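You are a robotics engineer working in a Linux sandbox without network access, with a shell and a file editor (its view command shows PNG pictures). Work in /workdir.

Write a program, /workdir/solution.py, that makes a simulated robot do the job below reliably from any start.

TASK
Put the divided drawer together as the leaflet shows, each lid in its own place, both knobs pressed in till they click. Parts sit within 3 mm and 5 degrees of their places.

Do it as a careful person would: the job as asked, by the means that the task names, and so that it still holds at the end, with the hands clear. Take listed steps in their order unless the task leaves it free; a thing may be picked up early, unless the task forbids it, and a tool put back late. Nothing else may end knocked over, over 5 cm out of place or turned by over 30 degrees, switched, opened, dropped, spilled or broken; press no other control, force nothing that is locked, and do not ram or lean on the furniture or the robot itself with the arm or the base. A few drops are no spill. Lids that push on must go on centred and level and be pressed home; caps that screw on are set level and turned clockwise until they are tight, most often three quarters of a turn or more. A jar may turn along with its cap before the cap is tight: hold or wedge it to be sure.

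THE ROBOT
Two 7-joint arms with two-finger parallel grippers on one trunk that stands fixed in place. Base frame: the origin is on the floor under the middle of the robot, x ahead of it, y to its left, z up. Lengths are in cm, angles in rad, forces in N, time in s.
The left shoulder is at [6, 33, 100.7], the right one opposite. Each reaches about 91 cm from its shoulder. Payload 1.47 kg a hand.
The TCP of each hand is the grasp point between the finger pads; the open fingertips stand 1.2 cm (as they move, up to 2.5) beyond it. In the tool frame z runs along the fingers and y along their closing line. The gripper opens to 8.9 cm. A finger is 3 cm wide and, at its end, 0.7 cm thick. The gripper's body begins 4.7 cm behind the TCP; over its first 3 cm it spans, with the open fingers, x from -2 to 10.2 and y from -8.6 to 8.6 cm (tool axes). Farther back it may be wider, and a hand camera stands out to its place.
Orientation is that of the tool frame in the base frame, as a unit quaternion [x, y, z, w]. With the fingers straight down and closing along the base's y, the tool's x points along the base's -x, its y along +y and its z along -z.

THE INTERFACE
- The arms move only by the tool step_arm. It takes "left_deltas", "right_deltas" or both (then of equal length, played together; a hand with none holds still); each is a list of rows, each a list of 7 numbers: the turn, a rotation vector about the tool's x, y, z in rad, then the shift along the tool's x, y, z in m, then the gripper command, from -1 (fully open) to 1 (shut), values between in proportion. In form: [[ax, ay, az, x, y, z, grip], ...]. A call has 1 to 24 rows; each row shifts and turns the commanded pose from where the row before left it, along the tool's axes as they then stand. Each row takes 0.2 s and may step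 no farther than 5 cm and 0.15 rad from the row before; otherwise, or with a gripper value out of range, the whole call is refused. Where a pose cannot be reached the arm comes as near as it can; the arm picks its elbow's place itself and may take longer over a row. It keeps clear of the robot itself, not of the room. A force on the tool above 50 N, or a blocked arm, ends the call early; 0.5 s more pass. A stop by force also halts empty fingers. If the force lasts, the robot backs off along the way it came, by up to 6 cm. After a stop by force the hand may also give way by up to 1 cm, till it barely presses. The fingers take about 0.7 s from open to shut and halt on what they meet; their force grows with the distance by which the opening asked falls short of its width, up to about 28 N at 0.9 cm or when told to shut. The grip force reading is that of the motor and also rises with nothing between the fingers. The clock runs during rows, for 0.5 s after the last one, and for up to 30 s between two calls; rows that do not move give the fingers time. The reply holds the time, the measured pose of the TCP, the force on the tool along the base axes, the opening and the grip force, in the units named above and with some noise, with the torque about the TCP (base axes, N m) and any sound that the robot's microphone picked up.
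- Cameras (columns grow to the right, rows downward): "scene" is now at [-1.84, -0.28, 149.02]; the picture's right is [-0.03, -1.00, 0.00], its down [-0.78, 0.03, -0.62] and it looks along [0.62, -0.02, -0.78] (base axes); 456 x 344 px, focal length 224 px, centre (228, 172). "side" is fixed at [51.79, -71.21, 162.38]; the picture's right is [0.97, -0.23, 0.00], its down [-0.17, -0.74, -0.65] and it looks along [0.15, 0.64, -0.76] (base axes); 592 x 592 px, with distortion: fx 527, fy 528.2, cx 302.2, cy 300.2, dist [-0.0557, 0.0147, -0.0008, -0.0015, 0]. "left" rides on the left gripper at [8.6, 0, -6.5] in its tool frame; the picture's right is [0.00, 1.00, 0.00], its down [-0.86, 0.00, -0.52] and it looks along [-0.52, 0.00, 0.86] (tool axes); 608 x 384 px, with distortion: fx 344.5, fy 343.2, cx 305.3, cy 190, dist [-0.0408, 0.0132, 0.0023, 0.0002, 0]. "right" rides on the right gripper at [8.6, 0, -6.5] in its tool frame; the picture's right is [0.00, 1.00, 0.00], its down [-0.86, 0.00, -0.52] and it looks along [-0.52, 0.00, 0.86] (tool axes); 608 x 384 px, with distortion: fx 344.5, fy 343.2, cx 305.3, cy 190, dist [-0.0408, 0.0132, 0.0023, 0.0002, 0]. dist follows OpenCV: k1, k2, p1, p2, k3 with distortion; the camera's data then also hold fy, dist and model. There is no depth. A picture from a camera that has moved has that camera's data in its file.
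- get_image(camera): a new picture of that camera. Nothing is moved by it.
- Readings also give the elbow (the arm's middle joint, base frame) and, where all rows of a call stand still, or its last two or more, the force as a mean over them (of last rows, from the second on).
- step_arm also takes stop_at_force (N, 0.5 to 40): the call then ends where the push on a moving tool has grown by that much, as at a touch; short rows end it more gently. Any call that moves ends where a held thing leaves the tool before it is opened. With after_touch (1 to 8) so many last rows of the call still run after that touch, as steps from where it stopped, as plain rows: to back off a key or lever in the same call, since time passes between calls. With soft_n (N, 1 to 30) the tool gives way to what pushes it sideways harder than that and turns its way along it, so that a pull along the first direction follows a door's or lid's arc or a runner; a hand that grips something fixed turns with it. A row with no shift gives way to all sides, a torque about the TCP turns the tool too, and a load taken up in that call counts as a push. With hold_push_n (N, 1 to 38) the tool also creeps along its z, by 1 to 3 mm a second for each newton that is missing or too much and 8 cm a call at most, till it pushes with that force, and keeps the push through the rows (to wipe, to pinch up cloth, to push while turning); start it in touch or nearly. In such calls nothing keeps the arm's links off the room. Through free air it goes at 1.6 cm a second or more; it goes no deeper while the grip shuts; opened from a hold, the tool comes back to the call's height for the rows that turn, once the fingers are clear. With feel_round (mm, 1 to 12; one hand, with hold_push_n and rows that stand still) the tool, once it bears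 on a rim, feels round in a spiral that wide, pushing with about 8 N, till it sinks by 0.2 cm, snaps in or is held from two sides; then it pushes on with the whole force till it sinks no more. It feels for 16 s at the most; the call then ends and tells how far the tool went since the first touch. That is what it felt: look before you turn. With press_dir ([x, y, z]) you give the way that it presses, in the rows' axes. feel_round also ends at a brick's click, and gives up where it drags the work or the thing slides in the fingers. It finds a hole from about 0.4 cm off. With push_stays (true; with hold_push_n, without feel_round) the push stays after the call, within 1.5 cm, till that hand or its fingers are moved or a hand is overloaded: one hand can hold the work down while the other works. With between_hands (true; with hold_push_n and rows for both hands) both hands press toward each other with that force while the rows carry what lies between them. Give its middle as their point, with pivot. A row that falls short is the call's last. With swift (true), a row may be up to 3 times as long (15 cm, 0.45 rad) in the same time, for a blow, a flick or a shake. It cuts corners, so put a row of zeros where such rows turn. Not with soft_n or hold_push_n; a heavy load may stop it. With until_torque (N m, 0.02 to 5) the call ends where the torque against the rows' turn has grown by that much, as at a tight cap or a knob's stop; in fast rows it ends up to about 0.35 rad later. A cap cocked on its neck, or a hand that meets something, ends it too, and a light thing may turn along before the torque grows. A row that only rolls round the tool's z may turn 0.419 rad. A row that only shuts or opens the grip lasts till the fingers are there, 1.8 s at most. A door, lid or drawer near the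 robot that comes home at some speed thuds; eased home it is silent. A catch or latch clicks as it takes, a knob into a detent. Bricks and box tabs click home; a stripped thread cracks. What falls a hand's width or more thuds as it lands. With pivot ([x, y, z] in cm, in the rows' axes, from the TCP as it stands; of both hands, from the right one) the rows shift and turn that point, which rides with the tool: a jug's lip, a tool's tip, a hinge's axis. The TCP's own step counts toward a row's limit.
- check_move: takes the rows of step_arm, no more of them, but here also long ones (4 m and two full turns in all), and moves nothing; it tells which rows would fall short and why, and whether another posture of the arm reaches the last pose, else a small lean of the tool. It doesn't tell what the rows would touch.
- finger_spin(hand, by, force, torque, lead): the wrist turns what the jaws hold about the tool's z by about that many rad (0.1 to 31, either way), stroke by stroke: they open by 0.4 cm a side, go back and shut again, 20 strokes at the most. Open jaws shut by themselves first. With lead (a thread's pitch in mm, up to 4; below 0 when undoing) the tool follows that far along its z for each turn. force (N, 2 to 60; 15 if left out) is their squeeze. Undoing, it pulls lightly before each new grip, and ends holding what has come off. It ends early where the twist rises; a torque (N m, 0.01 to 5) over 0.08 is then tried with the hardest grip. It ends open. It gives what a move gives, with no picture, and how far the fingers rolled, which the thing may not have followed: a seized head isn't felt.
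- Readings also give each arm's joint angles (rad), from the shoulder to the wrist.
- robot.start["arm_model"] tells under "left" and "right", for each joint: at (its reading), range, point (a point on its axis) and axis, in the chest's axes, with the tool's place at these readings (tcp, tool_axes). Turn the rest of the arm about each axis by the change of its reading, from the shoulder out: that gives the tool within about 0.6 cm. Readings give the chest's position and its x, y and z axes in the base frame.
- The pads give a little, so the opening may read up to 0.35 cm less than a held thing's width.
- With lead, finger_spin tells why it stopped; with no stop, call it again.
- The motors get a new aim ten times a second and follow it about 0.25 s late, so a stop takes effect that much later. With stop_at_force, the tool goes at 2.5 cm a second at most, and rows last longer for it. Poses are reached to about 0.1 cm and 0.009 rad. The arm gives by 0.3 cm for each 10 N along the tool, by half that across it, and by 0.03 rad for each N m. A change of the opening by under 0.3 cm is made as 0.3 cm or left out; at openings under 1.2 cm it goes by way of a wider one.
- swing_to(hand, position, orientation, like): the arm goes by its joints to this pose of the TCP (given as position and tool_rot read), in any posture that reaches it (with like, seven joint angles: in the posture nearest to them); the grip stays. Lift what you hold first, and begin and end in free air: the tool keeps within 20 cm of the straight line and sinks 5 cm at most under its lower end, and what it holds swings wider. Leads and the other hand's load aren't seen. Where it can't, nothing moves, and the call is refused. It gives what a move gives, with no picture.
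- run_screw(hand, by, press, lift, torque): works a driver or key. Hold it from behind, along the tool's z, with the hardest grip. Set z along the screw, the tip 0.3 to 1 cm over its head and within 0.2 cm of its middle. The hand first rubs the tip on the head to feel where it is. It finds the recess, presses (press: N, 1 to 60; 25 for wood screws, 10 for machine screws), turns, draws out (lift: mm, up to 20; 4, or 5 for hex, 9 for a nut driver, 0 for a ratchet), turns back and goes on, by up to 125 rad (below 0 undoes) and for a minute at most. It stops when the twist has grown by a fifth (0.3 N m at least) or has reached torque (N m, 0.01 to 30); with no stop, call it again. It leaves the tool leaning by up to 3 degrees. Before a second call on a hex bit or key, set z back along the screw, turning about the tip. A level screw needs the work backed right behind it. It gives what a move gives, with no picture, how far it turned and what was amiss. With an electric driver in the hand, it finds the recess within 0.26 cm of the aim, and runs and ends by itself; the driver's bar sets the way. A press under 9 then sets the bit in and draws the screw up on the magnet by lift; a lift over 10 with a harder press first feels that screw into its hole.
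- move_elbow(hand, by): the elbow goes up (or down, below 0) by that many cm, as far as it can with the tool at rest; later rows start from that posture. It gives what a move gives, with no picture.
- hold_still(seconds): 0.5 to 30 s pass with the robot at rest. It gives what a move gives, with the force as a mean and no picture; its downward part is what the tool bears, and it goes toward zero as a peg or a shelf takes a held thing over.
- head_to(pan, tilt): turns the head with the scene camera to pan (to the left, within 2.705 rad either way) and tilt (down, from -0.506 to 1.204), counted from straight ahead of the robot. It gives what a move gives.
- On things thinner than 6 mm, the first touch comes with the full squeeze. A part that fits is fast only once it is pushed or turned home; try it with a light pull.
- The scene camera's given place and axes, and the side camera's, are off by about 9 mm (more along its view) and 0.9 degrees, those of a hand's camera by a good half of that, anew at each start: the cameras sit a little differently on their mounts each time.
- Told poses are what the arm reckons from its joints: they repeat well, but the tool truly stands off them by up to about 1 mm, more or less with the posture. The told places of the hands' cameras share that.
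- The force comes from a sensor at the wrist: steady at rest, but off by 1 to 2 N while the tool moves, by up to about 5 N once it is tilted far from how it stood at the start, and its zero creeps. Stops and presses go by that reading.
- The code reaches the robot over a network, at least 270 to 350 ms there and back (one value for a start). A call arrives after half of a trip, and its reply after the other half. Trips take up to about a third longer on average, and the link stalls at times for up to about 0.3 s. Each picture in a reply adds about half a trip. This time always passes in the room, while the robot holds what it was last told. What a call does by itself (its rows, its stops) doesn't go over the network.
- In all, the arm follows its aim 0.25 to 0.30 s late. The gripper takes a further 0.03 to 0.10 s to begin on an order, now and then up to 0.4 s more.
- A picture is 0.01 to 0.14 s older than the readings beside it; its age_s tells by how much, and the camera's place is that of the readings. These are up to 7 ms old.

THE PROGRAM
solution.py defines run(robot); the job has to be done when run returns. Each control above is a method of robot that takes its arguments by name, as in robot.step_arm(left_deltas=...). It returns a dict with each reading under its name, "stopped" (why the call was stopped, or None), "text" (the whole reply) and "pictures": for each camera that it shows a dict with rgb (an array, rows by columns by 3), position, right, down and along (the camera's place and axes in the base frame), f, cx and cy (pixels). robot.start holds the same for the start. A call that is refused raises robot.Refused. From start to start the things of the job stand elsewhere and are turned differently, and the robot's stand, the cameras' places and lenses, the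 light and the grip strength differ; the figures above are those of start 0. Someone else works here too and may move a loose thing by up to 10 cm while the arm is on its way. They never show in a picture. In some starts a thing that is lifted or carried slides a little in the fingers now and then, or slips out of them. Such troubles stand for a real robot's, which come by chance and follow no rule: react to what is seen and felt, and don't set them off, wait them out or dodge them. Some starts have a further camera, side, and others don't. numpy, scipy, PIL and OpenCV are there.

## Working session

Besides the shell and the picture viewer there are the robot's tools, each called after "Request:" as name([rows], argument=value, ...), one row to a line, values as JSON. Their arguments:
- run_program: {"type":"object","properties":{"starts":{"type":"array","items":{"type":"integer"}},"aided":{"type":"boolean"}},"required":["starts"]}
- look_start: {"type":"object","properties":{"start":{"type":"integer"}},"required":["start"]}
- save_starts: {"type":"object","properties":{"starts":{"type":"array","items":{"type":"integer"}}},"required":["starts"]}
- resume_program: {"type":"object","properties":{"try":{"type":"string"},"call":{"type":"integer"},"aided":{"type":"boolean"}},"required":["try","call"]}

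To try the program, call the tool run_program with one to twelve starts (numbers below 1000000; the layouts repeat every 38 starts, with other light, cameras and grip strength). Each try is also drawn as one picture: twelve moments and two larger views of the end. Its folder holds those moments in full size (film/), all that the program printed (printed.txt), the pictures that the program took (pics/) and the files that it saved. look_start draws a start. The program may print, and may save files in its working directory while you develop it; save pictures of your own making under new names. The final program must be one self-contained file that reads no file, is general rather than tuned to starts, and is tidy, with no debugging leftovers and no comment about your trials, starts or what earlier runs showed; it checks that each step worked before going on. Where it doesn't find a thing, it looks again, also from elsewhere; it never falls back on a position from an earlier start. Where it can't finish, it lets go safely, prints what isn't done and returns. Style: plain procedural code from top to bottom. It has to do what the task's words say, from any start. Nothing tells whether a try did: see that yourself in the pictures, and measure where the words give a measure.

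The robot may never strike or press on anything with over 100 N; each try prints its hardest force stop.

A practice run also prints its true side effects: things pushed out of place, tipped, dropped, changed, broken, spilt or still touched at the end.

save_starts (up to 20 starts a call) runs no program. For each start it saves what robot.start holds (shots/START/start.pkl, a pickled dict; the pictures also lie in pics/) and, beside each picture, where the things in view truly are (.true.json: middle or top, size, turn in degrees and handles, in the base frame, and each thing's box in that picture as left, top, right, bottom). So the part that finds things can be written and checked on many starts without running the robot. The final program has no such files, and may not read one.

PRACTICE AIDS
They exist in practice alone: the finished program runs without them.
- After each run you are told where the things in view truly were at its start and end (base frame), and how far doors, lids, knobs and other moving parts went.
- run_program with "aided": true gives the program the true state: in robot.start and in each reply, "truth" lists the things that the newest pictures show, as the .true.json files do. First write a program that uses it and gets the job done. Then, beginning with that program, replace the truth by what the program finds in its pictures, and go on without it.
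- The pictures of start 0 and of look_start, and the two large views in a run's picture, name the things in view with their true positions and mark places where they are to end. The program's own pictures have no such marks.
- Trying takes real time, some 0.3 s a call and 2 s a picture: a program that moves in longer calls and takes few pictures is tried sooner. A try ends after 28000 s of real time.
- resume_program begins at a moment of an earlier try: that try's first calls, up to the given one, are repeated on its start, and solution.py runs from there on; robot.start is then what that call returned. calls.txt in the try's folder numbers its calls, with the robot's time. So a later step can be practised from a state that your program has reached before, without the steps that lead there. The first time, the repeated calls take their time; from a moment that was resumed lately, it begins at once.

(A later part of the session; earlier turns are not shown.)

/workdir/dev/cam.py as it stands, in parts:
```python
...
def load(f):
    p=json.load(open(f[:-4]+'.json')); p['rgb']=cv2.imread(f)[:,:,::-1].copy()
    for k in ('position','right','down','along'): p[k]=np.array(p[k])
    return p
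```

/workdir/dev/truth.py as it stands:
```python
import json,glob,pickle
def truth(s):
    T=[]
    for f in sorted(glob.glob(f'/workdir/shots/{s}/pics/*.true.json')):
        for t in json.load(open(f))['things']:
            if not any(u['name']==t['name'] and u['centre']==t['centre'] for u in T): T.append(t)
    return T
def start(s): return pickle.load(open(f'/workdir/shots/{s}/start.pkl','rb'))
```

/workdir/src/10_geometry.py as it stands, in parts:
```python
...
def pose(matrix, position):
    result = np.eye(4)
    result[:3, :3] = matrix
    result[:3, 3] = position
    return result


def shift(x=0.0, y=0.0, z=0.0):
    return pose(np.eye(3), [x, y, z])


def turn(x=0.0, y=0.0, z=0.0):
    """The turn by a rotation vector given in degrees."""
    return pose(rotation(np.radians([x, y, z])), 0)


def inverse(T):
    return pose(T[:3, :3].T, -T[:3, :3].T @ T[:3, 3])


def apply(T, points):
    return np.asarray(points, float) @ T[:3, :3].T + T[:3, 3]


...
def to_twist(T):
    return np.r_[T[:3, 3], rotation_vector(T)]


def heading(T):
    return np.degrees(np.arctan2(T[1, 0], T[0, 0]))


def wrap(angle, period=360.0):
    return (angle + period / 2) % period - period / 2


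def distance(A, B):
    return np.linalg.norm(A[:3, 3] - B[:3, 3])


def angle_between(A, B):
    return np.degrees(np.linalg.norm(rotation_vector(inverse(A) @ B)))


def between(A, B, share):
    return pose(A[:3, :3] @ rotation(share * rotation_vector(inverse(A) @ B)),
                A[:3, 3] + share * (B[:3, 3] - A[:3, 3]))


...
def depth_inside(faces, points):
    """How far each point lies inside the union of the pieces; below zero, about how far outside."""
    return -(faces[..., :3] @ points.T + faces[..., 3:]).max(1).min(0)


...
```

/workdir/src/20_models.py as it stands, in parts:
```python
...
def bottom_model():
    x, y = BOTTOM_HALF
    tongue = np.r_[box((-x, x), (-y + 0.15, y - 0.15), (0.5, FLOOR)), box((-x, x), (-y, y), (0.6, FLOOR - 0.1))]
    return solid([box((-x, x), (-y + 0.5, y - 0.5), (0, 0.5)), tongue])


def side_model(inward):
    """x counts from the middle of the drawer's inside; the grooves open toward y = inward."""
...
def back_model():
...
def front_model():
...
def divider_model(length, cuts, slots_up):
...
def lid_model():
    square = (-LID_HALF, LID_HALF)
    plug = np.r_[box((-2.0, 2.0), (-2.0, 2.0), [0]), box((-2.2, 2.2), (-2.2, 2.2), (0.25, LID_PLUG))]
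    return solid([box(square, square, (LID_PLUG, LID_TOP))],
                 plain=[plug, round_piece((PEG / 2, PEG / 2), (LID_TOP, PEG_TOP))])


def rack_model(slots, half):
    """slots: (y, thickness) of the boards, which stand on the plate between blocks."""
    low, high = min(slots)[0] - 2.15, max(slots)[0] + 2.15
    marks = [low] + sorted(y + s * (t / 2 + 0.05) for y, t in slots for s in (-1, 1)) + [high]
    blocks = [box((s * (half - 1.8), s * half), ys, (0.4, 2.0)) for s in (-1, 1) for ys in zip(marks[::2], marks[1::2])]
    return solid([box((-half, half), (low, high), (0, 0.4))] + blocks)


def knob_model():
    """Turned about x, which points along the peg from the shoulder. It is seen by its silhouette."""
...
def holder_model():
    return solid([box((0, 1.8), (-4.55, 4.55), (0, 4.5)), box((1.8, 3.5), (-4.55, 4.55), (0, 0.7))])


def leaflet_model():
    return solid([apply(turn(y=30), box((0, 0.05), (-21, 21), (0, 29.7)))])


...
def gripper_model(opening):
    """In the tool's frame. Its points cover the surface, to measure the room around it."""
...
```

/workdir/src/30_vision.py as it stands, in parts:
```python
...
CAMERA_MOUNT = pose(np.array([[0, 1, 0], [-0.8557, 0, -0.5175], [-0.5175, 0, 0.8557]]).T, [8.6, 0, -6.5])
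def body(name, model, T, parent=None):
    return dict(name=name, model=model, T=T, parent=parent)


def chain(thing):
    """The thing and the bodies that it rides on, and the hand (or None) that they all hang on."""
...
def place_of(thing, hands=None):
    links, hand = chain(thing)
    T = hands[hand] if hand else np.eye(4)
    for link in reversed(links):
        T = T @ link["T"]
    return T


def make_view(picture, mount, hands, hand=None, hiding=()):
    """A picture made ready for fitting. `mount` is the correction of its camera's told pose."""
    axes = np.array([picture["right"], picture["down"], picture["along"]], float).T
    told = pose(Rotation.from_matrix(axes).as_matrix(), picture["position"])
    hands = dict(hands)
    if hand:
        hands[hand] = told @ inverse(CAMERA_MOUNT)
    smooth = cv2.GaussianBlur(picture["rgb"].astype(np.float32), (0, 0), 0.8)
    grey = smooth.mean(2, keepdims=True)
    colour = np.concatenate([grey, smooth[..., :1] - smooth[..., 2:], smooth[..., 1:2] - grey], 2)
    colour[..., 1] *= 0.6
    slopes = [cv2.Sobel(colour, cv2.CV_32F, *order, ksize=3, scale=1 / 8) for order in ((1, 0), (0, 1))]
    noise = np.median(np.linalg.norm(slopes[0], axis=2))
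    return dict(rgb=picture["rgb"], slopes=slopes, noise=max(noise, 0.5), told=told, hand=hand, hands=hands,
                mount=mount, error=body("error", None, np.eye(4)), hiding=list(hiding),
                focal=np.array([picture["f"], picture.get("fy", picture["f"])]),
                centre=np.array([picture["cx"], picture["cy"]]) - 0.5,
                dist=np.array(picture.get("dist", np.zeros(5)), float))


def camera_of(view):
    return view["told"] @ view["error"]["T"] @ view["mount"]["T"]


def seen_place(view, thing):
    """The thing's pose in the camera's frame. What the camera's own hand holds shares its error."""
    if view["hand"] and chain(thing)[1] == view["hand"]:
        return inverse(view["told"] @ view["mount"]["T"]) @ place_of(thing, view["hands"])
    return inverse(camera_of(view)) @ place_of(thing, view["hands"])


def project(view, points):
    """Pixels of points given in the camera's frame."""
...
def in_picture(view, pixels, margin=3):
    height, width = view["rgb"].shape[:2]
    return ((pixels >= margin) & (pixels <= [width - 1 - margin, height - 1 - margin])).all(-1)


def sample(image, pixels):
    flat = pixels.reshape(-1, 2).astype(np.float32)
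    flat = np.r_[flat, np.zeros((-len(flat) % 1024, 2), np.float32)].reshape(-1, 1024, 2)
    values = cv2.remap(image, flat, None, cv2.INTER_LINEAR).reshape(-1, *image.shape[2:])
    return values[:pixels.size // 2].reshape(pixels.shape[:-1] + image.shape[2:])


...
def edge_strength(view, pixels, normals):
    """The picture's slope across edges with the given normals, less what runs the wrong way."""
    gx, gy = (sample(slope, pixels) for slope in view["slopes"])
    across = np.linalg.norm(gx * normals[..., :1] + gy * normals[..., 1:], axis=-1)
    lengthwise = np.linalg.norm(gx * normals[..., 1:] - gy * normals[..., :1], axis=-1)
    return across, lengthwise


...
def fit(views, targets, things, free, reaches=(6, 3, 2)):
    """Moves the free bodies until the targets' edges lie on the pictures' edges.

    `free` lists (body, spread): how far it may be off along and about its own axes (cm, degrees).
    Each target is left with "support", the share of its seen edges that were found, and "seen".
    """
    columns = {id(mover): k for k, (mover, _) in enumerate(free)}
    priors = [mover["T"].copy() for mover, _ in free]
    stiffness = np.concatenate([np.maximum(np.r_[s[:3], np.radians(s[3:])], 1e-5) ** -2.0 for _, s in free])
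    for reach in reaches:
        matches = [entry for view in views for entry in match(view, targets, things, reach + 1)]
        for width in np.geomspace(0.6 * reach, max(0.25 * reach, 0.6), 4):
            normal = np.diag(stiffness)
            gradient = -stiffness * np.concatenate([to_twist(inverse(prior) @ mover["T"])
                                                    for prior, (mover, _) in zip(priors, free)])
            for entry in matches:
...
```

View /workdir/v/a.png

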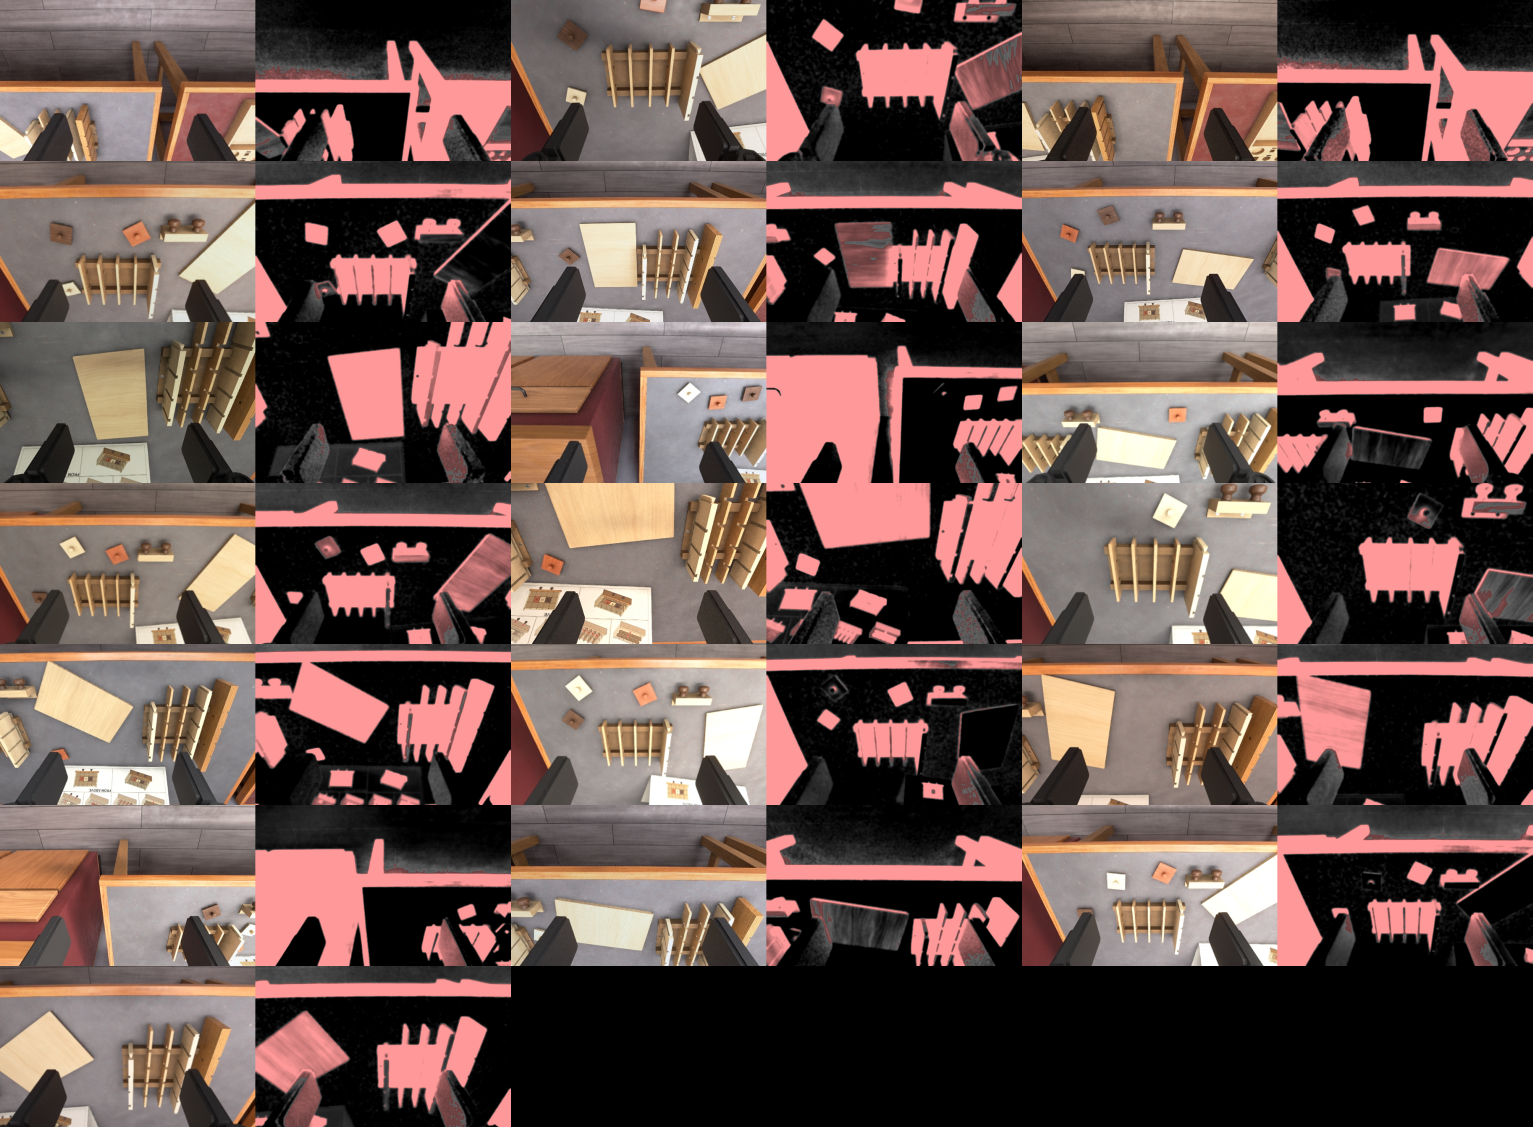

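```bash
cd /workdir; cat >> src/30_vision.py <<'E'
# ---------------------------------------------------------------- searching pictures

def grid(xs, ys, z, step):
    x, y = np.meshgrid(np.arange(xs[0], xs[1] + 0.01, step), np.arange(ys[0], ys[1] + 0.01, step))
    return np.c_[x.ravel(), y.ravel(), np.full(x.size, z)]


def around(point, radius, z, step):
    return grid((point[0] - radius, point[0] + radius), (point[1] - radius, point[1] + radius), z, step)


def pixels_of(view, points):
    return project(view, apply(inverse(camera_of(view)), points))


def wood_mask(view):
    """What is warmer in colour, or much brighter, than the grey mat."""
    smooth = cv2.GaussianBlur(view["rgb"].astype(np.float32), (0, 0), 1.2) + 8
    warmth = np.log(smooth[..., 0] / smooth[..., 2])
    grey = warmth < np.percentile(warmth[::4, ::4], 30)
    return ((warmth > np.median(warmth[grey]) + 0.15) | (smooth[..., 0] > 235)).astype(np.float32)


def covered_mask(view, things):
    """What the given things, the fingers and the picture's border hide."""
    mask = np.zeros(view["rgb"].shape[:2], np.float32)
    for thing in list(things) + view["hiding"]:
        T = seen_place(view, thing)
        for piece in thing["model"]["pieces"]:
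            corners = apply(T, piece)
            if corners[:, 2].min() > 0.5:
                cv2.fillConvexPoly(mask, cv2.convexHull(np.round(project(view, corners)).astype(np.int32)), 1.0)
    return cv2.dilate(mask, np.ones((3, 3), np.uint8))


def face_outline(model, T=np.eye(4), count=12):
    """Points and tangents round the top of the model's bounds, as it stands at T, and points on that face."""
    corners = apply(T, np.vstack(model["pieces"][:model.get("main")]))
    low, high = corners.min(0), corners.max(0)
    middle, half = np.r_[(low[:2] + high[:2]) / 2, high[2]], (high - low) / 2 * [1, 1, 0]
    points, tangents = [], []
    for along, across in ((0, 1), (1, 0)):
        shares = np.linspace(-0.85, 0.85, int(np.clip(count * half[along] / half.max(), 3, count)))
        for sign in (-1, 1):
            points.append(middle + np.outer(shares, np.eye(3)[along] * half) + sign * np.eye(3)[across] * half)
            tangents.append(np.tile(np.eye(3)[along], (len(shares), 1)))
    inset = np.maximum(half - 0.7, 0)
    return np.vstack(points), np.vstack(tangents), middle + inset * [[0, 0, 0], [1, 1, 0], [-1, -1, 0], [1, -1, 0], [-1, 1, 0]]


def search(view, outlines, spots, yaws, known=(), count=1):
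    """The best poses, as (score from 0 to 1, pose), of wooden faces laid at each spot at each yaw."""
    points, tangents, inside = (np.vstack(part) for part in zip(*outlines))
    seen = 1 - covered_mask(view, known)
    bare = seen * (1 - wood_mask(view))
    found = []
    spots = spots[in_picture(view, pixels_of(view, spots), -20)]
    for yaw in yaws:
        T, left = turn(z=yaw), spots
        for point in apply(T, inside):
            left = left[sample(bare, pixels_of(view, left + point)) < 0.9] if len(left) else left
        left = left[sample(seen, pixels_of(view, left[:, None] + apply(T, points))).mean(1) > 0.55] if len(left) else left
        if not len(left):
            continue
        pixels = pixels_of(view, left[:, None] + apply(T, points))
        along = pixels_of(view, left[:, None] + apply(T, points + 0.1 * tangents)) - pixels
        along /= np.linalg.norm(along, axis=2, keepdims=True) + 1e-9
        across, lengthwise = edge_strength(view, pixels, along[..., ::-1] * [1, -1])
        weights = sample(seen, pixels)
        scores = (np.clip((across - lengthwise) / (5 * view["noise"]), 0, 1) * weights).sum(1) / (
            0.8 * weights.sum(1) + 0.2 * len(points))
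        found += [(scores[k], shift(*left[k]) @ T) for k in np.argsort(-scores)[:60 * count]]
    best = []
    for score, T in sorted(found, key=lambda entry: -entry[0]):
        if len(best) < count and all(distance(T, other) > 3 for _, other in best):
            best.append((score, T))
    return best


E
cat > src/40_arms.py <<'E'
# ---------------------------------------------------------------- the arms

HANDS = ("left", "right")
SHOULDERS = dict(left=np.array([6, 33, 100.7]), right=np.array([6, -33, 100.7]))
POSTURE = [0.5, 0.1, -0.3, 1.7, 0, 1, 0]
DOWN = turn(x=180)
OPEN = 8.86
CAMERA_LEAN = 31.15

job = types.SimpleNamespace()


class Setback(Exception):
    """A step went wrong; it may be tried again after a new look."""


def tool(hand):
    return pose(Rotation.from_quat(job.reading[hand + "_tool_rot"]).as_matrix(), job.reading[hand + "_position"])


def tools():
    return {hand: tool(hand) for hand in HANDS}


def opening(hand):
    return job.reading[hand + "_gripper_width"]


def force(hand):
    return np.array(job.reading.get(hand + "_mean force", job.reading[hand + "_ft_force"]))


def place(thing):
    return place_of(thing, tools())


def pointing(yaw=0.0, tilt=0.0):
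    """The fingers point down, the camera stands toward `yaw`, and the tips swing toward it by `tilt`."""
    return turn(z=yaw) @ turn(y=-tilt) @ DOWN


def bearing(hand, point):
    offset = np.asarray(point) - SHOULDERS[hand]
    return np.degrees(np.arctan2(offset[1], offset[0]))


def roll(hand, T):
    """About how far the last joint stands from the middle of its range, in degrees."""
    return wrap(heading(T @ turn(z=90)) + 90 - bearing(hand, apply(T, [0, 0, -24.7])))


def reach_left(hand, T):
    """How much farther the arm could stretch at this pose of the tool; below 0 it is out of reach."""
    wrist = inverse(T)[:3] @ np.r_[SHOULDERS[hand], 1] - [0, 0, -24.7]
    span = np.hypot(np.hypot(wrist[0], wrist[1]) - 7.6, wrist[2])
    return min(65.7 - span, span - 14, (150 - abs(roll(hand, T))) / 3)


def gripper_at(width):
    key = round(2 * width) / 2
    if key not in job.grippers:
        job.grippers[key] = gripper_model(key)
    return job.grippers[key]


def gap(model, T, things):
    """About the least distance between a model at T and the things; below 0 they overlap."""
    least = 5.0
    for thing in things:
        other, relative = thing["model"], inverse(T) @ place(thing)
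        for a, b, M in ((model, other, relative), (other, model, inverse(relative))):
            points = apply(M, np.r_[b["corners"], b["points"][::2]])
            points = points[((points > a["low"] - least) & (points < a["high"] + least)).all(1)]
            if len(points):
                least = min(least, -depth_inside(a["faces"], points).max())
    return least


def room(T, width, but=()):
    """The gap between the gripper at T and the table or what stands on it."""
    model = gripper_at(width)
    standing = [thing for thing in job.things.values() if not chain(thing)[1] and all(thing is not b for b in but)]
    return min(gap(model, T, standing), apply(T, model["corners"])[:, 2].min() - job.table)


def line(start, end, pace):
    count = int(np.ceil(max(distance(start, end) / pace, angle_between(start, end) / min(7.0, 6 * pace), 1e-6)))
    return [between(start, end, (k + 1) / count) for k in range(count)]


def play(hand, poses, rest=0, **options):
    """Leads the tool from where it is through the poses. Tells why it was stopped, if it was."""
    poses = [tool(hand)] + list(poses)
    twists = [to_twist(inverse(a) @ b) for a, b in zip(poses, poses[1:])] + [np.zeros(6)] * rest
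    rows = [[*map(float, twist[3:]), *map(float, twist[:3] / 100), job.grips[hand]] for twist in twists]
    for first in range(0, len(rows), 24):
        job.reading = job.robot.step_arm(**{hand + "_deltas": rows[first:first + 24]}, **options)
        if job.reading["stopped"]:
            return job.reading["stopped"]
    return None


def move(hand, *targets, pace=3.5, rest=0, **options):
    """Straight lines through the targets, `pace` cm a row."""
    starts = (tool(hand),) + targets
    return play(hand, [T for a, b in zip(starts, targets) for T in line(a, b, pace)], rest, **options)


def go(hand, *targets, pace=3.5, rest=0):
    """A move through free air, which must arrive."""
    for _ in range(3):
        stopped = move(hand, *targets, pace=pace, rest=rest)
        if stopped:
            raise Setback(f"the {hand} arm was stopped: {stopped}")
        targets = targets[-1:]
        if distance(tool(hand), targets[0]) < 0.5 and angle_between(tool(hand), targets[0]) < 1.5:
            return
    raise Setback(f"the {hand} arm does not get there")


def set_opening(hand, width):
    job.grips[hand] = float(np.clip(1 - 2 * width / OPEN, -1, 1))
    play(hand, [], rest=1)


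def held_by(hand):
    return next((thing for thing in job.things.values() if thing["parent"] == hand), None)


def lowest(hand, T):
    """The height of the lowest point of the gripper and what it holds, with the tool at T."""
    corners, thing = gripper_at(opening(hand))["corners"], held_by(hand)
    if thing:
        corners = np.r_[corners, apply(thing["T"], thing["model"]["corners"])]
    return apply(T, corners)[:, 2].min()


def lifted(hand, T, height):
    """T raised until all hangs at least `height` over the table, and drawn in if the arm needs that."""
    T = shift(z=max(0, job.table + height - lowest(hand, T))) @ T
    inward = (SHOULDERS[hand] - T[:3, 3]) * [1, 1, 0]
    for _ in range(12):
        if reach_left(hand, T) > 0.5 or np.linalg.norm(inward) < 45:
            break
        T = shift(*(inward / np.linalg.norm(inward))) @ T
    return T


def clear_of_leaflet(hand, poses):
    if "leaflet" not in job.things:
        return True
    leaflet, thing = [job.things["leaflet"]], held_by(hand)
    return all(gap(gripper_at(opening(hand)), T, leaflet) > 1 and (not thing or gap(thing["model"], T @ thing["T"], leaflet) > 1)
               for a, b in zip(poses, poses[1:]) for T in line(a, b, 3.0))


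def travel(hand, target, height=10.0, rest=2):
    """Goes up, over everything on the table, and down to the target; the other arm makes way."""
    other = HANDS[hand == "left"]
    if job.busy == other:
        park(other)
    job.busy = hand
    start, end = lifted(hand, tool(hand), height), lifted(hand, target, height)
    middle = between(start, end, 0.5)
    swing = (roll(hand, start) + roll(hand, end)) / 2 - roll(hand, middle)
    if abs(swing) > 60:
        upright_start, upright_end = (pose(pointing(heading(T @ turn(z=90)) + 90)[:3, :3], T[:3, 3]) for T in (start, end))
        middle = between(upright_start, upright_end, 0.5)
        middle = middle @ turn(z=roll(hand, middle) - (roll(hand, start) + roll(hand, end)) / 2)
    middle = lifted(hand, middle, height)
    for back in (0, 6, 12, 20):
        way = [start, shift(x=-back) @ middle, end]
        if clear_of_leaflet(hand, way):
            break
    way = [T for T in way if distance(T, tool(hand)) > 0.3 or angle_between(T, tool(hand)) > 2]
    go(hand, *way, target, rest=rest)


def parking(hand):
    return shift(32, 1.3 * SHOULDERS[hand][1], 106) @ pointing()


def park(hand):
    job.busy = hand
    travel(hand, parking(hand), rest=0)
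    job.busy = None


def unwind(hand):
    """From any posture to the parking place, with the last joint in the middle of its range."""
    T = parking(hand)
    move(hand, shift(z=max(0, T[2, 3] - tool(hand)[2, 3])) @ tool(hand))
    for _ in range(2):
        try:
            job.reading = job.robot.swing_to(hand=hand, position=T[:3, 3].tolist(), like=POSTURE,
                                             orientation=Rotation.from_matrix(T[:3, :3]).as_quat().tolist())
            return
        except job.robot.Refused:
            move(hand, pose(tool(hand)[:3, :3], T[:3, 3]))
    side = np.sign(job.reading[hand + "_joint angles"][6])
    go(hand, T @ turn(z=90 * side), T)


# ---------------------------------------------------------------- looking

def look(hand):
    """A picture from the hand's camera, made ready for fitting."""
    picture = job.robot.get_image(camera=hand)["pictures"][hand]
    fingers = body("fingers", gripper_at(opening(hand))["fingers"], np.eye(4), hand)
    return make_view(picture, job.mounts[hand], tools(), hand, [fingers])


def viewpoint(hand, target, away, yaw=0.0, lean=0.0):
    """A tool pose whose camera looks down at the target from `away` cm, leaning toward the arm if need be.

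    With `lean` above 0 the camera looks toward its own side, below 0 toward the fingers' side.
    """
    axis = apply(turn(z=bearing(hand, target)), [0, -1, 0])
    for extra in (0, 8, 16, 24, 32, 40, 48):
        T = turn(*(extra * axis)) @ pointing(yaw, CAMERA_LEAN + lean)
        camera = T @ CAMERA_MOUNT
        T = shift(*(np.asarray(target) - away * camera[:3, 2] - camera[:3, 3])) @ T
        if reach_left(hand, T) > 2 and room(T, opening(hand)) > 2:
            return T
    return None


def look_at(hand, target, away, yaw=0.0, lean=0.0):
    """A list of one view, or an empty list if the camera cannot get there."""
    T = viewpoint(hand, target, away, yaw, lean)
    if T is None:
        return []
    travel(hand, T)
    return [look(hand)]


def refine(views, targets, free, reaches=(6, 3, 2)):
    """Fits the free bodies; each view may be off by as much as the arm's readings are."""
    errors = [(view["error"], [0.02] * 3 + [0.04] * 3) for view in views[:-1]]
    return fit(views, targets, list(job.things.values()), list(free) + errors, reaches)


E
cat > src/50_survey.py <<'E'
# ---------------------------------------------------------------- finding things

RACKS = dict(left=(6.9, [("left side", -9.5, 0), ("long divider 1", -5, 0), ("long divider 2", -0.5, 0),
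                         ("back", 4, 180), ("front", 9, 0)]),
             right=(6.05, [("right side", 9, 0)] + [(f"short divider {k + 1}", 4.5 - 4.5 * k, 0) for k in range(4)]))
RACK_FLOOR = 0.6
LIDS = ("walnut lid", "maple lid", "cherry lid")
ON_TABLE = [1.0, 1.0, 0.03, 0.1, 0.1, 5.0]


def make_models():
    models = {"bottom": bottom_model(), "left side": side_model(-1), "right side": side_model(1),
              "back": back_model(), "front": front_model(), "lid": lid_model(), "knob": knob_model(),
              "long divider": divider_model(26.1, COLUMNS, True), "short divider": divider_model(15.7, ROWS, False),
              "holder": holder_model(), "leaflet": leaflet_model()}
    models["lid"]["main"] = models["holder"]["main"] = 1
    return models


def add(name, T, parent=None, model=None):
    model = model or next(model for kind, model in job.models.items() if kind in name)
    job.things[name] = body(name, model, T, parent)
    return job.things[name]


def riders(thing):
    return [other for other in job.things.values() if other["parent"] is thing]


def thickness(thing):
    return thing["model"]["high"][1] - thing["model"]["low"][1]


def find_rack(hand):
    """Finds the rack on the hand's side by the tops of its boards."""
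    half, slots = RACKS[hand]
    rack = add(hand + " rack", np.eye(4), model=rack_model([], 0) if False else job.models["holder"])
    boards = [add(name, shift(0, y, RACK_FLOOR) @ turn(z=yaw), rack) for name, y, yaw in slots]
    rack["model"] = rack_model([(board["T"][1, 3], thickness(board)) for board in boards], half)
    outlines = [face_outline(board["model"], board["T"], 7) for board in boards]
    outlines = [(points, tangents, inside[:1]) for points, tangents, inside in outlines]
    side = np.sign(SHOULDERS[hand][1])
    for x, y in ((60, 32), (72, 32), (48, 32), (62, 50), (62, 15)):
        rack["T"] = shift(z=-100)
        for view in look_at(hand, [x, side * y, job.table], 48, lean=8):
            for _, T in search(view, outlines, around([x, side * y], 26, job.table, 0.3), np.arange(-6, 7, 1.5), count=3):
                rack["T"] = T
                refine([view], boards, [(rack, [1, 1, 1, 0.3, 0.3, 2])], (5, 3))
                if min(board["support"] for board in boards) > 0.4 and np.mean([b["support"] for b in boards]) > 0.6:
                    return rack
    raise Setback(f"the {hand} rack was not found")


def calibrate(hand, rack):
    """Finds how the camera truly sits on the hand, from views of the rack from several sides."""
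    mount, boards, target = job.mounts[hand], riders(rack), apply(rack["T"], [0, 0, 3])
    ahead = bearing(hand, target)
    views = [view for away, yaw, lean in ((30, 0, 10), (27, 70, -20), (24, 0, -25), (27, -70, -20), (26, 0, 25))
             for view in look_at(hand, target, away, ahead + yaw, lean)]
    for view in views:
        fit([view], boards, boards, [(view["error"], [0.8] * 3 + [0.8] * 3)], (12, 8, 5, 3))
    loose = [(mount, [0.5] * 6), (rack, [1, 1, 1, 0.3, 0.3, 1])]
    for spread in (0.3, 0.1, 0.03):
        for view in views:
            view["error"]["rest"] = np.eye(4)
        fit(views, boards, boards, loose + [(view["error"], [spread] * 6) for view in views], (4,))
    refine(views, boards, loose + [(board, [0.1, 0.03, 0.01, 0.3, 0, 0.1]) for board in boards], (3, 2))
    return views


E
```

```text
(no output)
```

```bash
cd /workdir; python3 - <<'E'
p='src/30_vision.py'; s=open(p).read()
s=s.replace("""priors = [mover["T"].copy() for mover, _ in free]""","""priors = [mover.get("rest", mover["T"]).copy() for mover, _ in free]""")
s=s.replace("""error=body("error", None, np.eye(4)), hiding""","""error=dict(body("error", None, np.eye(4)), rest=np.eye(4)), hiding""")
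open(p,'w').write(s)
E
cat > src/50_survey.py <<'E'
# ---------------------------------------------------------------- finding things

RACKS = dict(left=(6.9, [("left side", -9.5, 0), ("long divider 1", -5, 0), ("long divider 2", -0.5, 0),
                         ("back", 4, 180), ("front", 9, 0)]),
             right=(6.05, [("right side", 9, 0)] + [(f"short divider {k + 1}", 4.5 - 4.5 * k, 0) for k in range(4)]))
RACK_FLOOR = 0.6
LID_COLOURS = {"walnut lid": (0.75, 0.55, 0.45), "maple lid": (1.7, 1.65, 1.35), "cherry lid": (1.5, 0.9, 0.65)}
ON_TABLE = [1.0, 1.0, 0.03, 0.1, 0.1, 5.0]


def make_models():
    models = {"bottom": bottom_model(), "left side": side_model(-1), "right side": side_model(1),
              "back": back_model(), "front": front_model(), "lid": lid_model(), "knob": knob_model(),
              "long divider": divider_model(26.1, COLUMNS, True), "short divider": divider_model(15.7, ROWS, False),
              "holder": holder_model(), "leaflet": leaflet_model()}
    models["lid"]["main"] = models["holder"]["main"] = 1
    return models


def model_for(name):
    return next(model for kind, model in job.models.items() if kind in name)


def add(name, T, parent=None, model=None):
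    job.things[name] = body(name, model or model_for(name), T, parent)
    return job.things[name]


def riders(thing):
    return [other for other in job.things.values() if other["parent"] is thing]


def others(*things):
    return [other for other in job.things.values() if all(other is not thing for thing in things)]


def thickness(model):
    return model["high"][1] - model["low"][1]


def rack_outlines(boards):
    return [(points, tangents, inside[:1]) for points, tangents, inside in
            (face_outline(board["model"], board["T"], 7) for board in boards)]


def find_rack(hand):
    """Finds the rack on the hand's side by the tops of its boards."""
    half, slots = RACKS[hand]
    rack = add(hand + " rack", np.eye(4), model=rack_model([(y, thickness(model_for(name))) for name, y, _ in slots], half))
    boards = [add(name, shift(0, y, RACK_FLOOR) @ turn(z=yaw), rack) for name, y, yaw in slots]
    for x, y in ((60, 32), (72, 32), (48, 32), (62, 50), (62, 15)):
        target = [x, np.sign(SHOULDERS[hand][1]) * y, job.table]
        rack["T"] = np.eye(4)
        for view in look_at(hand, target, 48, lean=8):
            spots = around(target, 26, job.table, 0.3)
            for _, T in search(view, rack_outlines(boards), spots, np.arange(-6, 7, 1.5), count=3):
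                rack["T"] = T
                refine([view], boards, [(rack, [1, 1, 1, 0.3, 0.3, 2])], (5, 3))
                supports = [board["support"] for board in boards]
                note("rack", hand, _, tw(rack["T"]), np.round(supports, 2))
                if min(supports) > 0.35 and np.mean(supports) > 0.55:
                    return
    raise Setback(f"the {hand} rack was not found")


def find_leaflet():
    """The leaflet stands behind the racks, where the arms have to keep clear of it."""
    middle = np.mean([job.things[hand + " rack"]["T"][:3, 3] for hand in HANDS], 0)
    model = job.models["leaflet"]
    outline = (model["points"][::12], model["tangents"][::12], np.zeros((0, 3)))
    spots = grid(middle[0] + np.array([6, 32]), middle[1] + np.array([-22, 22]), job.table, 0.5)
    for pan, tilt in ((0, 0.75), (0.15, 0.6), (-0.15, 0.85)):
        job.reading = job.robot.head_to(pan=pan, tilt=tilt)
        picture = job.robot.get_image(camera="scene")["pictures"]["scene"]
        view = make_view(picture, body("mount", None, np.eye(4)), tools())
        for _, T in search(view, [outline], spots, np.arange(-24, 25, 3), count=3):
            leaflet = body("leaflet", model, T)
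            fit([view], [leaflet], [leaflet], [(leaflet, [1, 1, 1, 0.5, 0.5, 2])], (4, 3))
            note("leaflet", _, tw(leaflet["T"]), leaflet["support"])
            if leaflet["support"] > 0.5:
                add("leaflet", leaflet["T"])
                return
    raise Setback("the leaflet was not found")


def calibrate(hand):
    """Finds how the camera truly sits on the hand, from views of its rack from several sides."""
    mount, rack = job.mounts[hand], job.things[hand + " rack"]
    boards, target = riders(rack), apply(rack["T"], [0, 0, 3])
    views = []
    for away, yaw, lean in ((30, 0, 10), (27, 75, -15), (24, 0, -20), (27, -75, -15), (26, 30, 25), (24, -30, 5), (24, 40, -5)):
        for view in look_at(hand, target, away, bearing(hand, target) + yaw, lean) if len(views) < 5 else []:
            spots = around(target, 2.4, rack["T"][2, 3], 0.12)
            for _, T in search(view, rack_outlines(boards), spots, heading(rack["T"]) + np.arange(-2, 2.1, 1)):
                view["error"]["T"] = inverse(view["told"]) @ rack["T"] @ inverse(T) @ view["told"]
                fit([view], boards, boards, [(view["error"], [1.0] * 6)], (6, 4, 3))
                support = np.mean([board["support"] for board in boards])
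                note("cal", hand, _, tw(view["error"]["T"]), support)
                views += [view] * int(support > 0.55)
    if len(views) < 3:
        raise Setback(f"the {hand} camera could not be calibrated")
    loose = [(mount, [0.5] * 6), (rack, [1, 1, 1, 0.05, 0.05, 1])]
    fit(views, boards, boards, loose + [(view["error"], [0.05] * 6) for view in views], (4, 3))
    refine(views, boards, loose + [(board, [0.1, 0.03, 0.01, 0.3, 0, 0.1]) for board in boards], (3, 2))
    note("mount", hand, tw(mount["T"]), mount["spread"], tw(rack["T"]), [round(b["support"], 2) for b in boards])
    for view in views:
        note("  err", tw(view["error"]["T"]))
    return views


def lid_name(view, T):
    """Which lid lies at T, by its colour against the mat's."""
    plate = pixels_of(view, apply(T, box((-1.8, 1.8), (-1.8, 0, 1.8), [LID_TOP])))
    near = pixels_of(view, around(T[:3, 3], 6, job.table, 0.5))
    near = near[in_picture(view, near)]
    near = near[sample(np.maximum(wood_mask(view), covered_mask(view, [])), near) < 0.1]
    if len(near) < 30:
        return None
    colour = np.median(sample(view["rgb"], plate), 0) / np.median(sample(view["rgb"], near), 0)
    note("colour", colour)
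    return min(LID_COLOURS, key=lambda name: np.linalg.norm(np.log(colour / LID_COLOURS[name])))


def spot_things(view, kind, centre, radius):
    """Things of a kind that lie on the table near `centre`, besides those already known."""
    model = model_for(kind)
    yaws = dict(lid=np.arange(0, 90, 7.5), bottom=np.arange(-90, 90, 2.0), holder=np.arange(-6, 7, 3.0))[kind]
    spots = around(centre, radius, job.table, 0.25)
    for score, T in search(view, [face_outline(model)], spots, yaws, job.things.values(), 4 if kind == "lid" else 2):
        thing = body(kind, model, T)
        fit([view], [thing], [thing] + others(), [(thing, ON_TABLE)], (5, 3, 2))
        note("spot", kind, round(score, 2), tw(thing["T"]), round(thing["support"], 2), thing["seen"])
        if score > 0.65 and thing["support"] > 0.6:
            yield thing["T"]


def spot_loose(view, centre, radius):
    """Adds the bottom, the knobs' holder and the lids that the view shows and that are not yet known."""
    for kind in ("bottom", "holder"):
        for T in spot_things(view, kind, centre, radius) if kind not in job.things else []:
            add(kind, T)
            break
    for T in spot_things(view, "lid", centre, radius) if any(name not in job.things for name in LID_COLOURS) else []:
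        name = lid_name(view, T)
        if name and name not in job.things:
            add(name, T)


def nearer_hand(point):
    return min(HANDS, key=lambda hand: np.linalg.norm(np.asarray(point) - SHOULDERS[hand]))


def table_views():
    """Looks over the table, a part at a time: yields each view and the point that it is aimed at."""
    left, right = (job.things[hand + " rack"]["T"][:3, 3] for hand in HANDS)
    middle = (left + right) / 2
    targets = [right + [-10, 0, 0], right + [2, -18, 0], right + [2, 16, 0], middle + [-2, 0, 0], middle + [-12, 8, 0],
               middle + [10, 6, 0], left + [-12, 0, 0], left + [0, 16, 0], right + [14, 0, 0]]
    for away, yaw in ((42, 0), (34, 50)):
        for target in targets:
            hand = nearer_hand(target)
            for view in look_at(hand, target, away, yaw):
                yield view, target


def survey():
    for hand in HANDS:
        unwind(hand)
    for hand in HANDS:
        find_rack(hand)
    park("right")
    find_leaflet()
    for hand in HANDS:
        calibrate(hand)
    job.table = np.mean([job.things[hand + " rack"]["T"][2, 3] for hand in HANDS])
    wanted = ["bottom", "holder", *LID_COLOURS]
    for view, target in table_views():
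        spot_loose(view, target, 24)
        if all(name in job.things for name in wanted):
            return
    raise Setback("not found: " + ", ".join(name for name in wanted if name not in job.things))


E
cat > src/90_run.py <<'E'
def begin(robot):
    job.__dict__.clear()
    job.robot, job.reading, job.busy = robot, robot.start, None
    job.grips = {hand: -1.0 for hand in HANDS}
    job.mounts = {hand: dict(body("mount", None, np.eye(4)), rest=np.eye(4)) for hand in HANDS}
    job.models, job.grippers, job.things, job.table = make_models(), {}, {}, 74.0


E
cat > dev/hook.py <<'E'
# ---- development hooks (not part of the final program)
import pickle, time, os
np.set_printoptions(precision=3, suppress=True, linewidth=200)
def tw(T):
    t = to_twist(T); return np.r_[t[:3], np.degrees(t[3:])]
DEV = dict(calls=0, t0=time.process_time())
def note(*a):
    print(f"[{DEV['calls']}]", *[round(float(x), 3) if isinstance(x, (float, np.floating)) else x for x in a])
class Counting:
    def __init__(s, r): s._r = r; s.start = r.start; s.Refused = r.Refused
    def __getattr__(s, n):
        f = getattr(s._r, n)
        def g(**k):
            DEV['calls'] += 1
            r = f(**k)
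            if r.get('stopped'): note('STOP', n, r['stopped'][:150])
            t = r.get('text', '')
            for l in t.split('\n'):
                if 'sound' in l.lower() or 'click' in l.lower() or 'thud' in l.lower() or 'heard' in l.lower(): note('SOUND', l[:200])
            return r
        return g
def things_state():
    return {n: (t['T'].copy(), t['parent']['name'] if isinstance(t['parent'], dict) else t['parent']) for n, t in job.things.items()}
_look = look
def look(hand):
    v = _look(hand)
    pickle.dump(dict(hand=hand, told=v['told'], hands=v['hands'], mount=v['mount']['T'], opening=opening(hand), things=things_state(), table=job.table), open(f"view{DEV['calls']:03d}.pkl", 'wb'))
    return v
def checkpoint(name):
    d = {k: v for k, v in job.__dict__.items() if k not in ('robot', 'reading', 'models', 'grippers')}
    pickle.dump((DEV['calls'], d), open(f'ck_{name}.pkl', 'wb')); note('CHECKPOINT', name, 'cpu', time.process_time() - DEV['t0'], 'robot time', job.reading['time_s'])
def restore(robot, path):
    begin(robot)
    n, d = pickle.load(open(path, 'rb')); job.__dict__.update(d); DEV['calls'] = n
    for t in job.things.values():
        if 'rack' not in t['name']: t['model'] = model_for(t['name'])
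def show(*names):
    for n, t in job.things.items():
        if not names or n in names: note('   ', n, tw(place(t)), round(t.get('support', -1), 2))
E
cat > dev/build.sh <<'E'
#!/bin/bash
# dev/build.sh tail.py  -> solution.py with dev hooks
cd /workdir; cat src/*.py dev/hook.py "$@" > solution.py; python3 -c "import ast;ast.parse(open('solution.py').read())"
E
chmod +x dev/build.sh
cat > dev/r1.py <<'E'
def run(robot):
    begin(Counting(robot))
    survey(); show(); checkpoint('survey')
E
dev/build.sh dev/r1.py; python3 - <<'E'
exec(open('/workdir/solution.py').read())
import sys; sys.path.insert(0,'/workdir/dev')
from truth import *
class R: pass
r=R(); r.start=start(0); r.Refused=Exception
t=time.time(); begin(r); print(time.time()-t)
for h in HANDS: print(roll(h,tool(h)), reach_left(h,tool(h)), r.start[h+'_joint angles'][6], roll(h,parking(h)), reach_left(h,parking(h)))
T=viewpoint('left',[60,32,74],48,0,8); print(tw(T), reach_left('left',T), roll('left',T))
print(roll('left',shift(60,33,80)@pointing(50,20)),roll('left',shift(60,33,80)@pointing(50,20)@turn(z=10)), len(gripper_at(3)['points']))
E
```

```text
0.21891331672668457
134.57579521879563 5.1414015937347886 2.372 -20.845293647539876 22.178588486156166
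160.3510610819605 -3.450353693986832 -2.313 20.845293647539876 22.178588486156166
[ 50.766  32.    111.065 169.597  -0.     60.307] 19.967806048329756 1.9633325836012148
57.58941846561942 48.18137497878473 262
```

```bash
cd /workdir; python3 - <<'E'
p='src/40_arms.py'; s=open(p).read()
s=s.replace("""    side = np.sign(job.reading[hand + "_joint angles"][6])
    go(hand, T @ turn(z=90 * side), T)
""","""    side = np.sign(job.reading[hand + "_joint angles"][6] * SHOULDERS[hand][1])
    go(hand, pose(pointing(90 * side)[:3, :3], T[:3, 3]), T)
""")
s=s.replace("""def roll(hand, T):
    \"\"\"About how far the last joint stands from the middle of its range, in degrees.\"\"\"
    return wrap(heading(T @ turn(z=90)) + 90 - bearing(hand, apply(T, [0, 0, -24.7])))
""","""def facing(T):
    \"\"\"The yaw of a tool pose, as `pointing` counts it.\"\"\"
    return heading(T @ turn(z=90)) + 90


def roll(hand, T):
    \"\"\"About how far the last joint stands from the middle of its range, in degrees.\"\"\"
    return wrap(facing(T) - bearing(hand, apply(T, [0, 0, -24.7])))
""")
s=s.replace("""    swing = (roll(hand, start) + roll(hand, end)) / 2 - roll(hand, middle)
    if abs(swing) > 60:
        upright_start, upright_end = (pose(pointing(heading(T @ turn(z=90)) + 90)[:3, :3], T[:3, 3]) for T in (start, end))
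        middle = between(upright_start, upright_end, 0.5)
        middle = middle @ turn(z=roll(hand, middle) - (roll(hand, start) + roll(hand, end)) / 2)
    middle = lifted(hand, middle, height)
""","""    halfway = (roll(hand, start) + roll(hand, end)) / 2
    if abs(halfway - roll(hand, middle)) > 60:
        middle = pose(pointing(bearing(hand, middle[:3, 3]) + halfway)[:3, :3], middle[:3, 3])
    middle = lifted(hand, middle, height)
""")
open(p,'w').write(s)
E
dev/build.sh dev/r1.py
```

```text
(no output)
```

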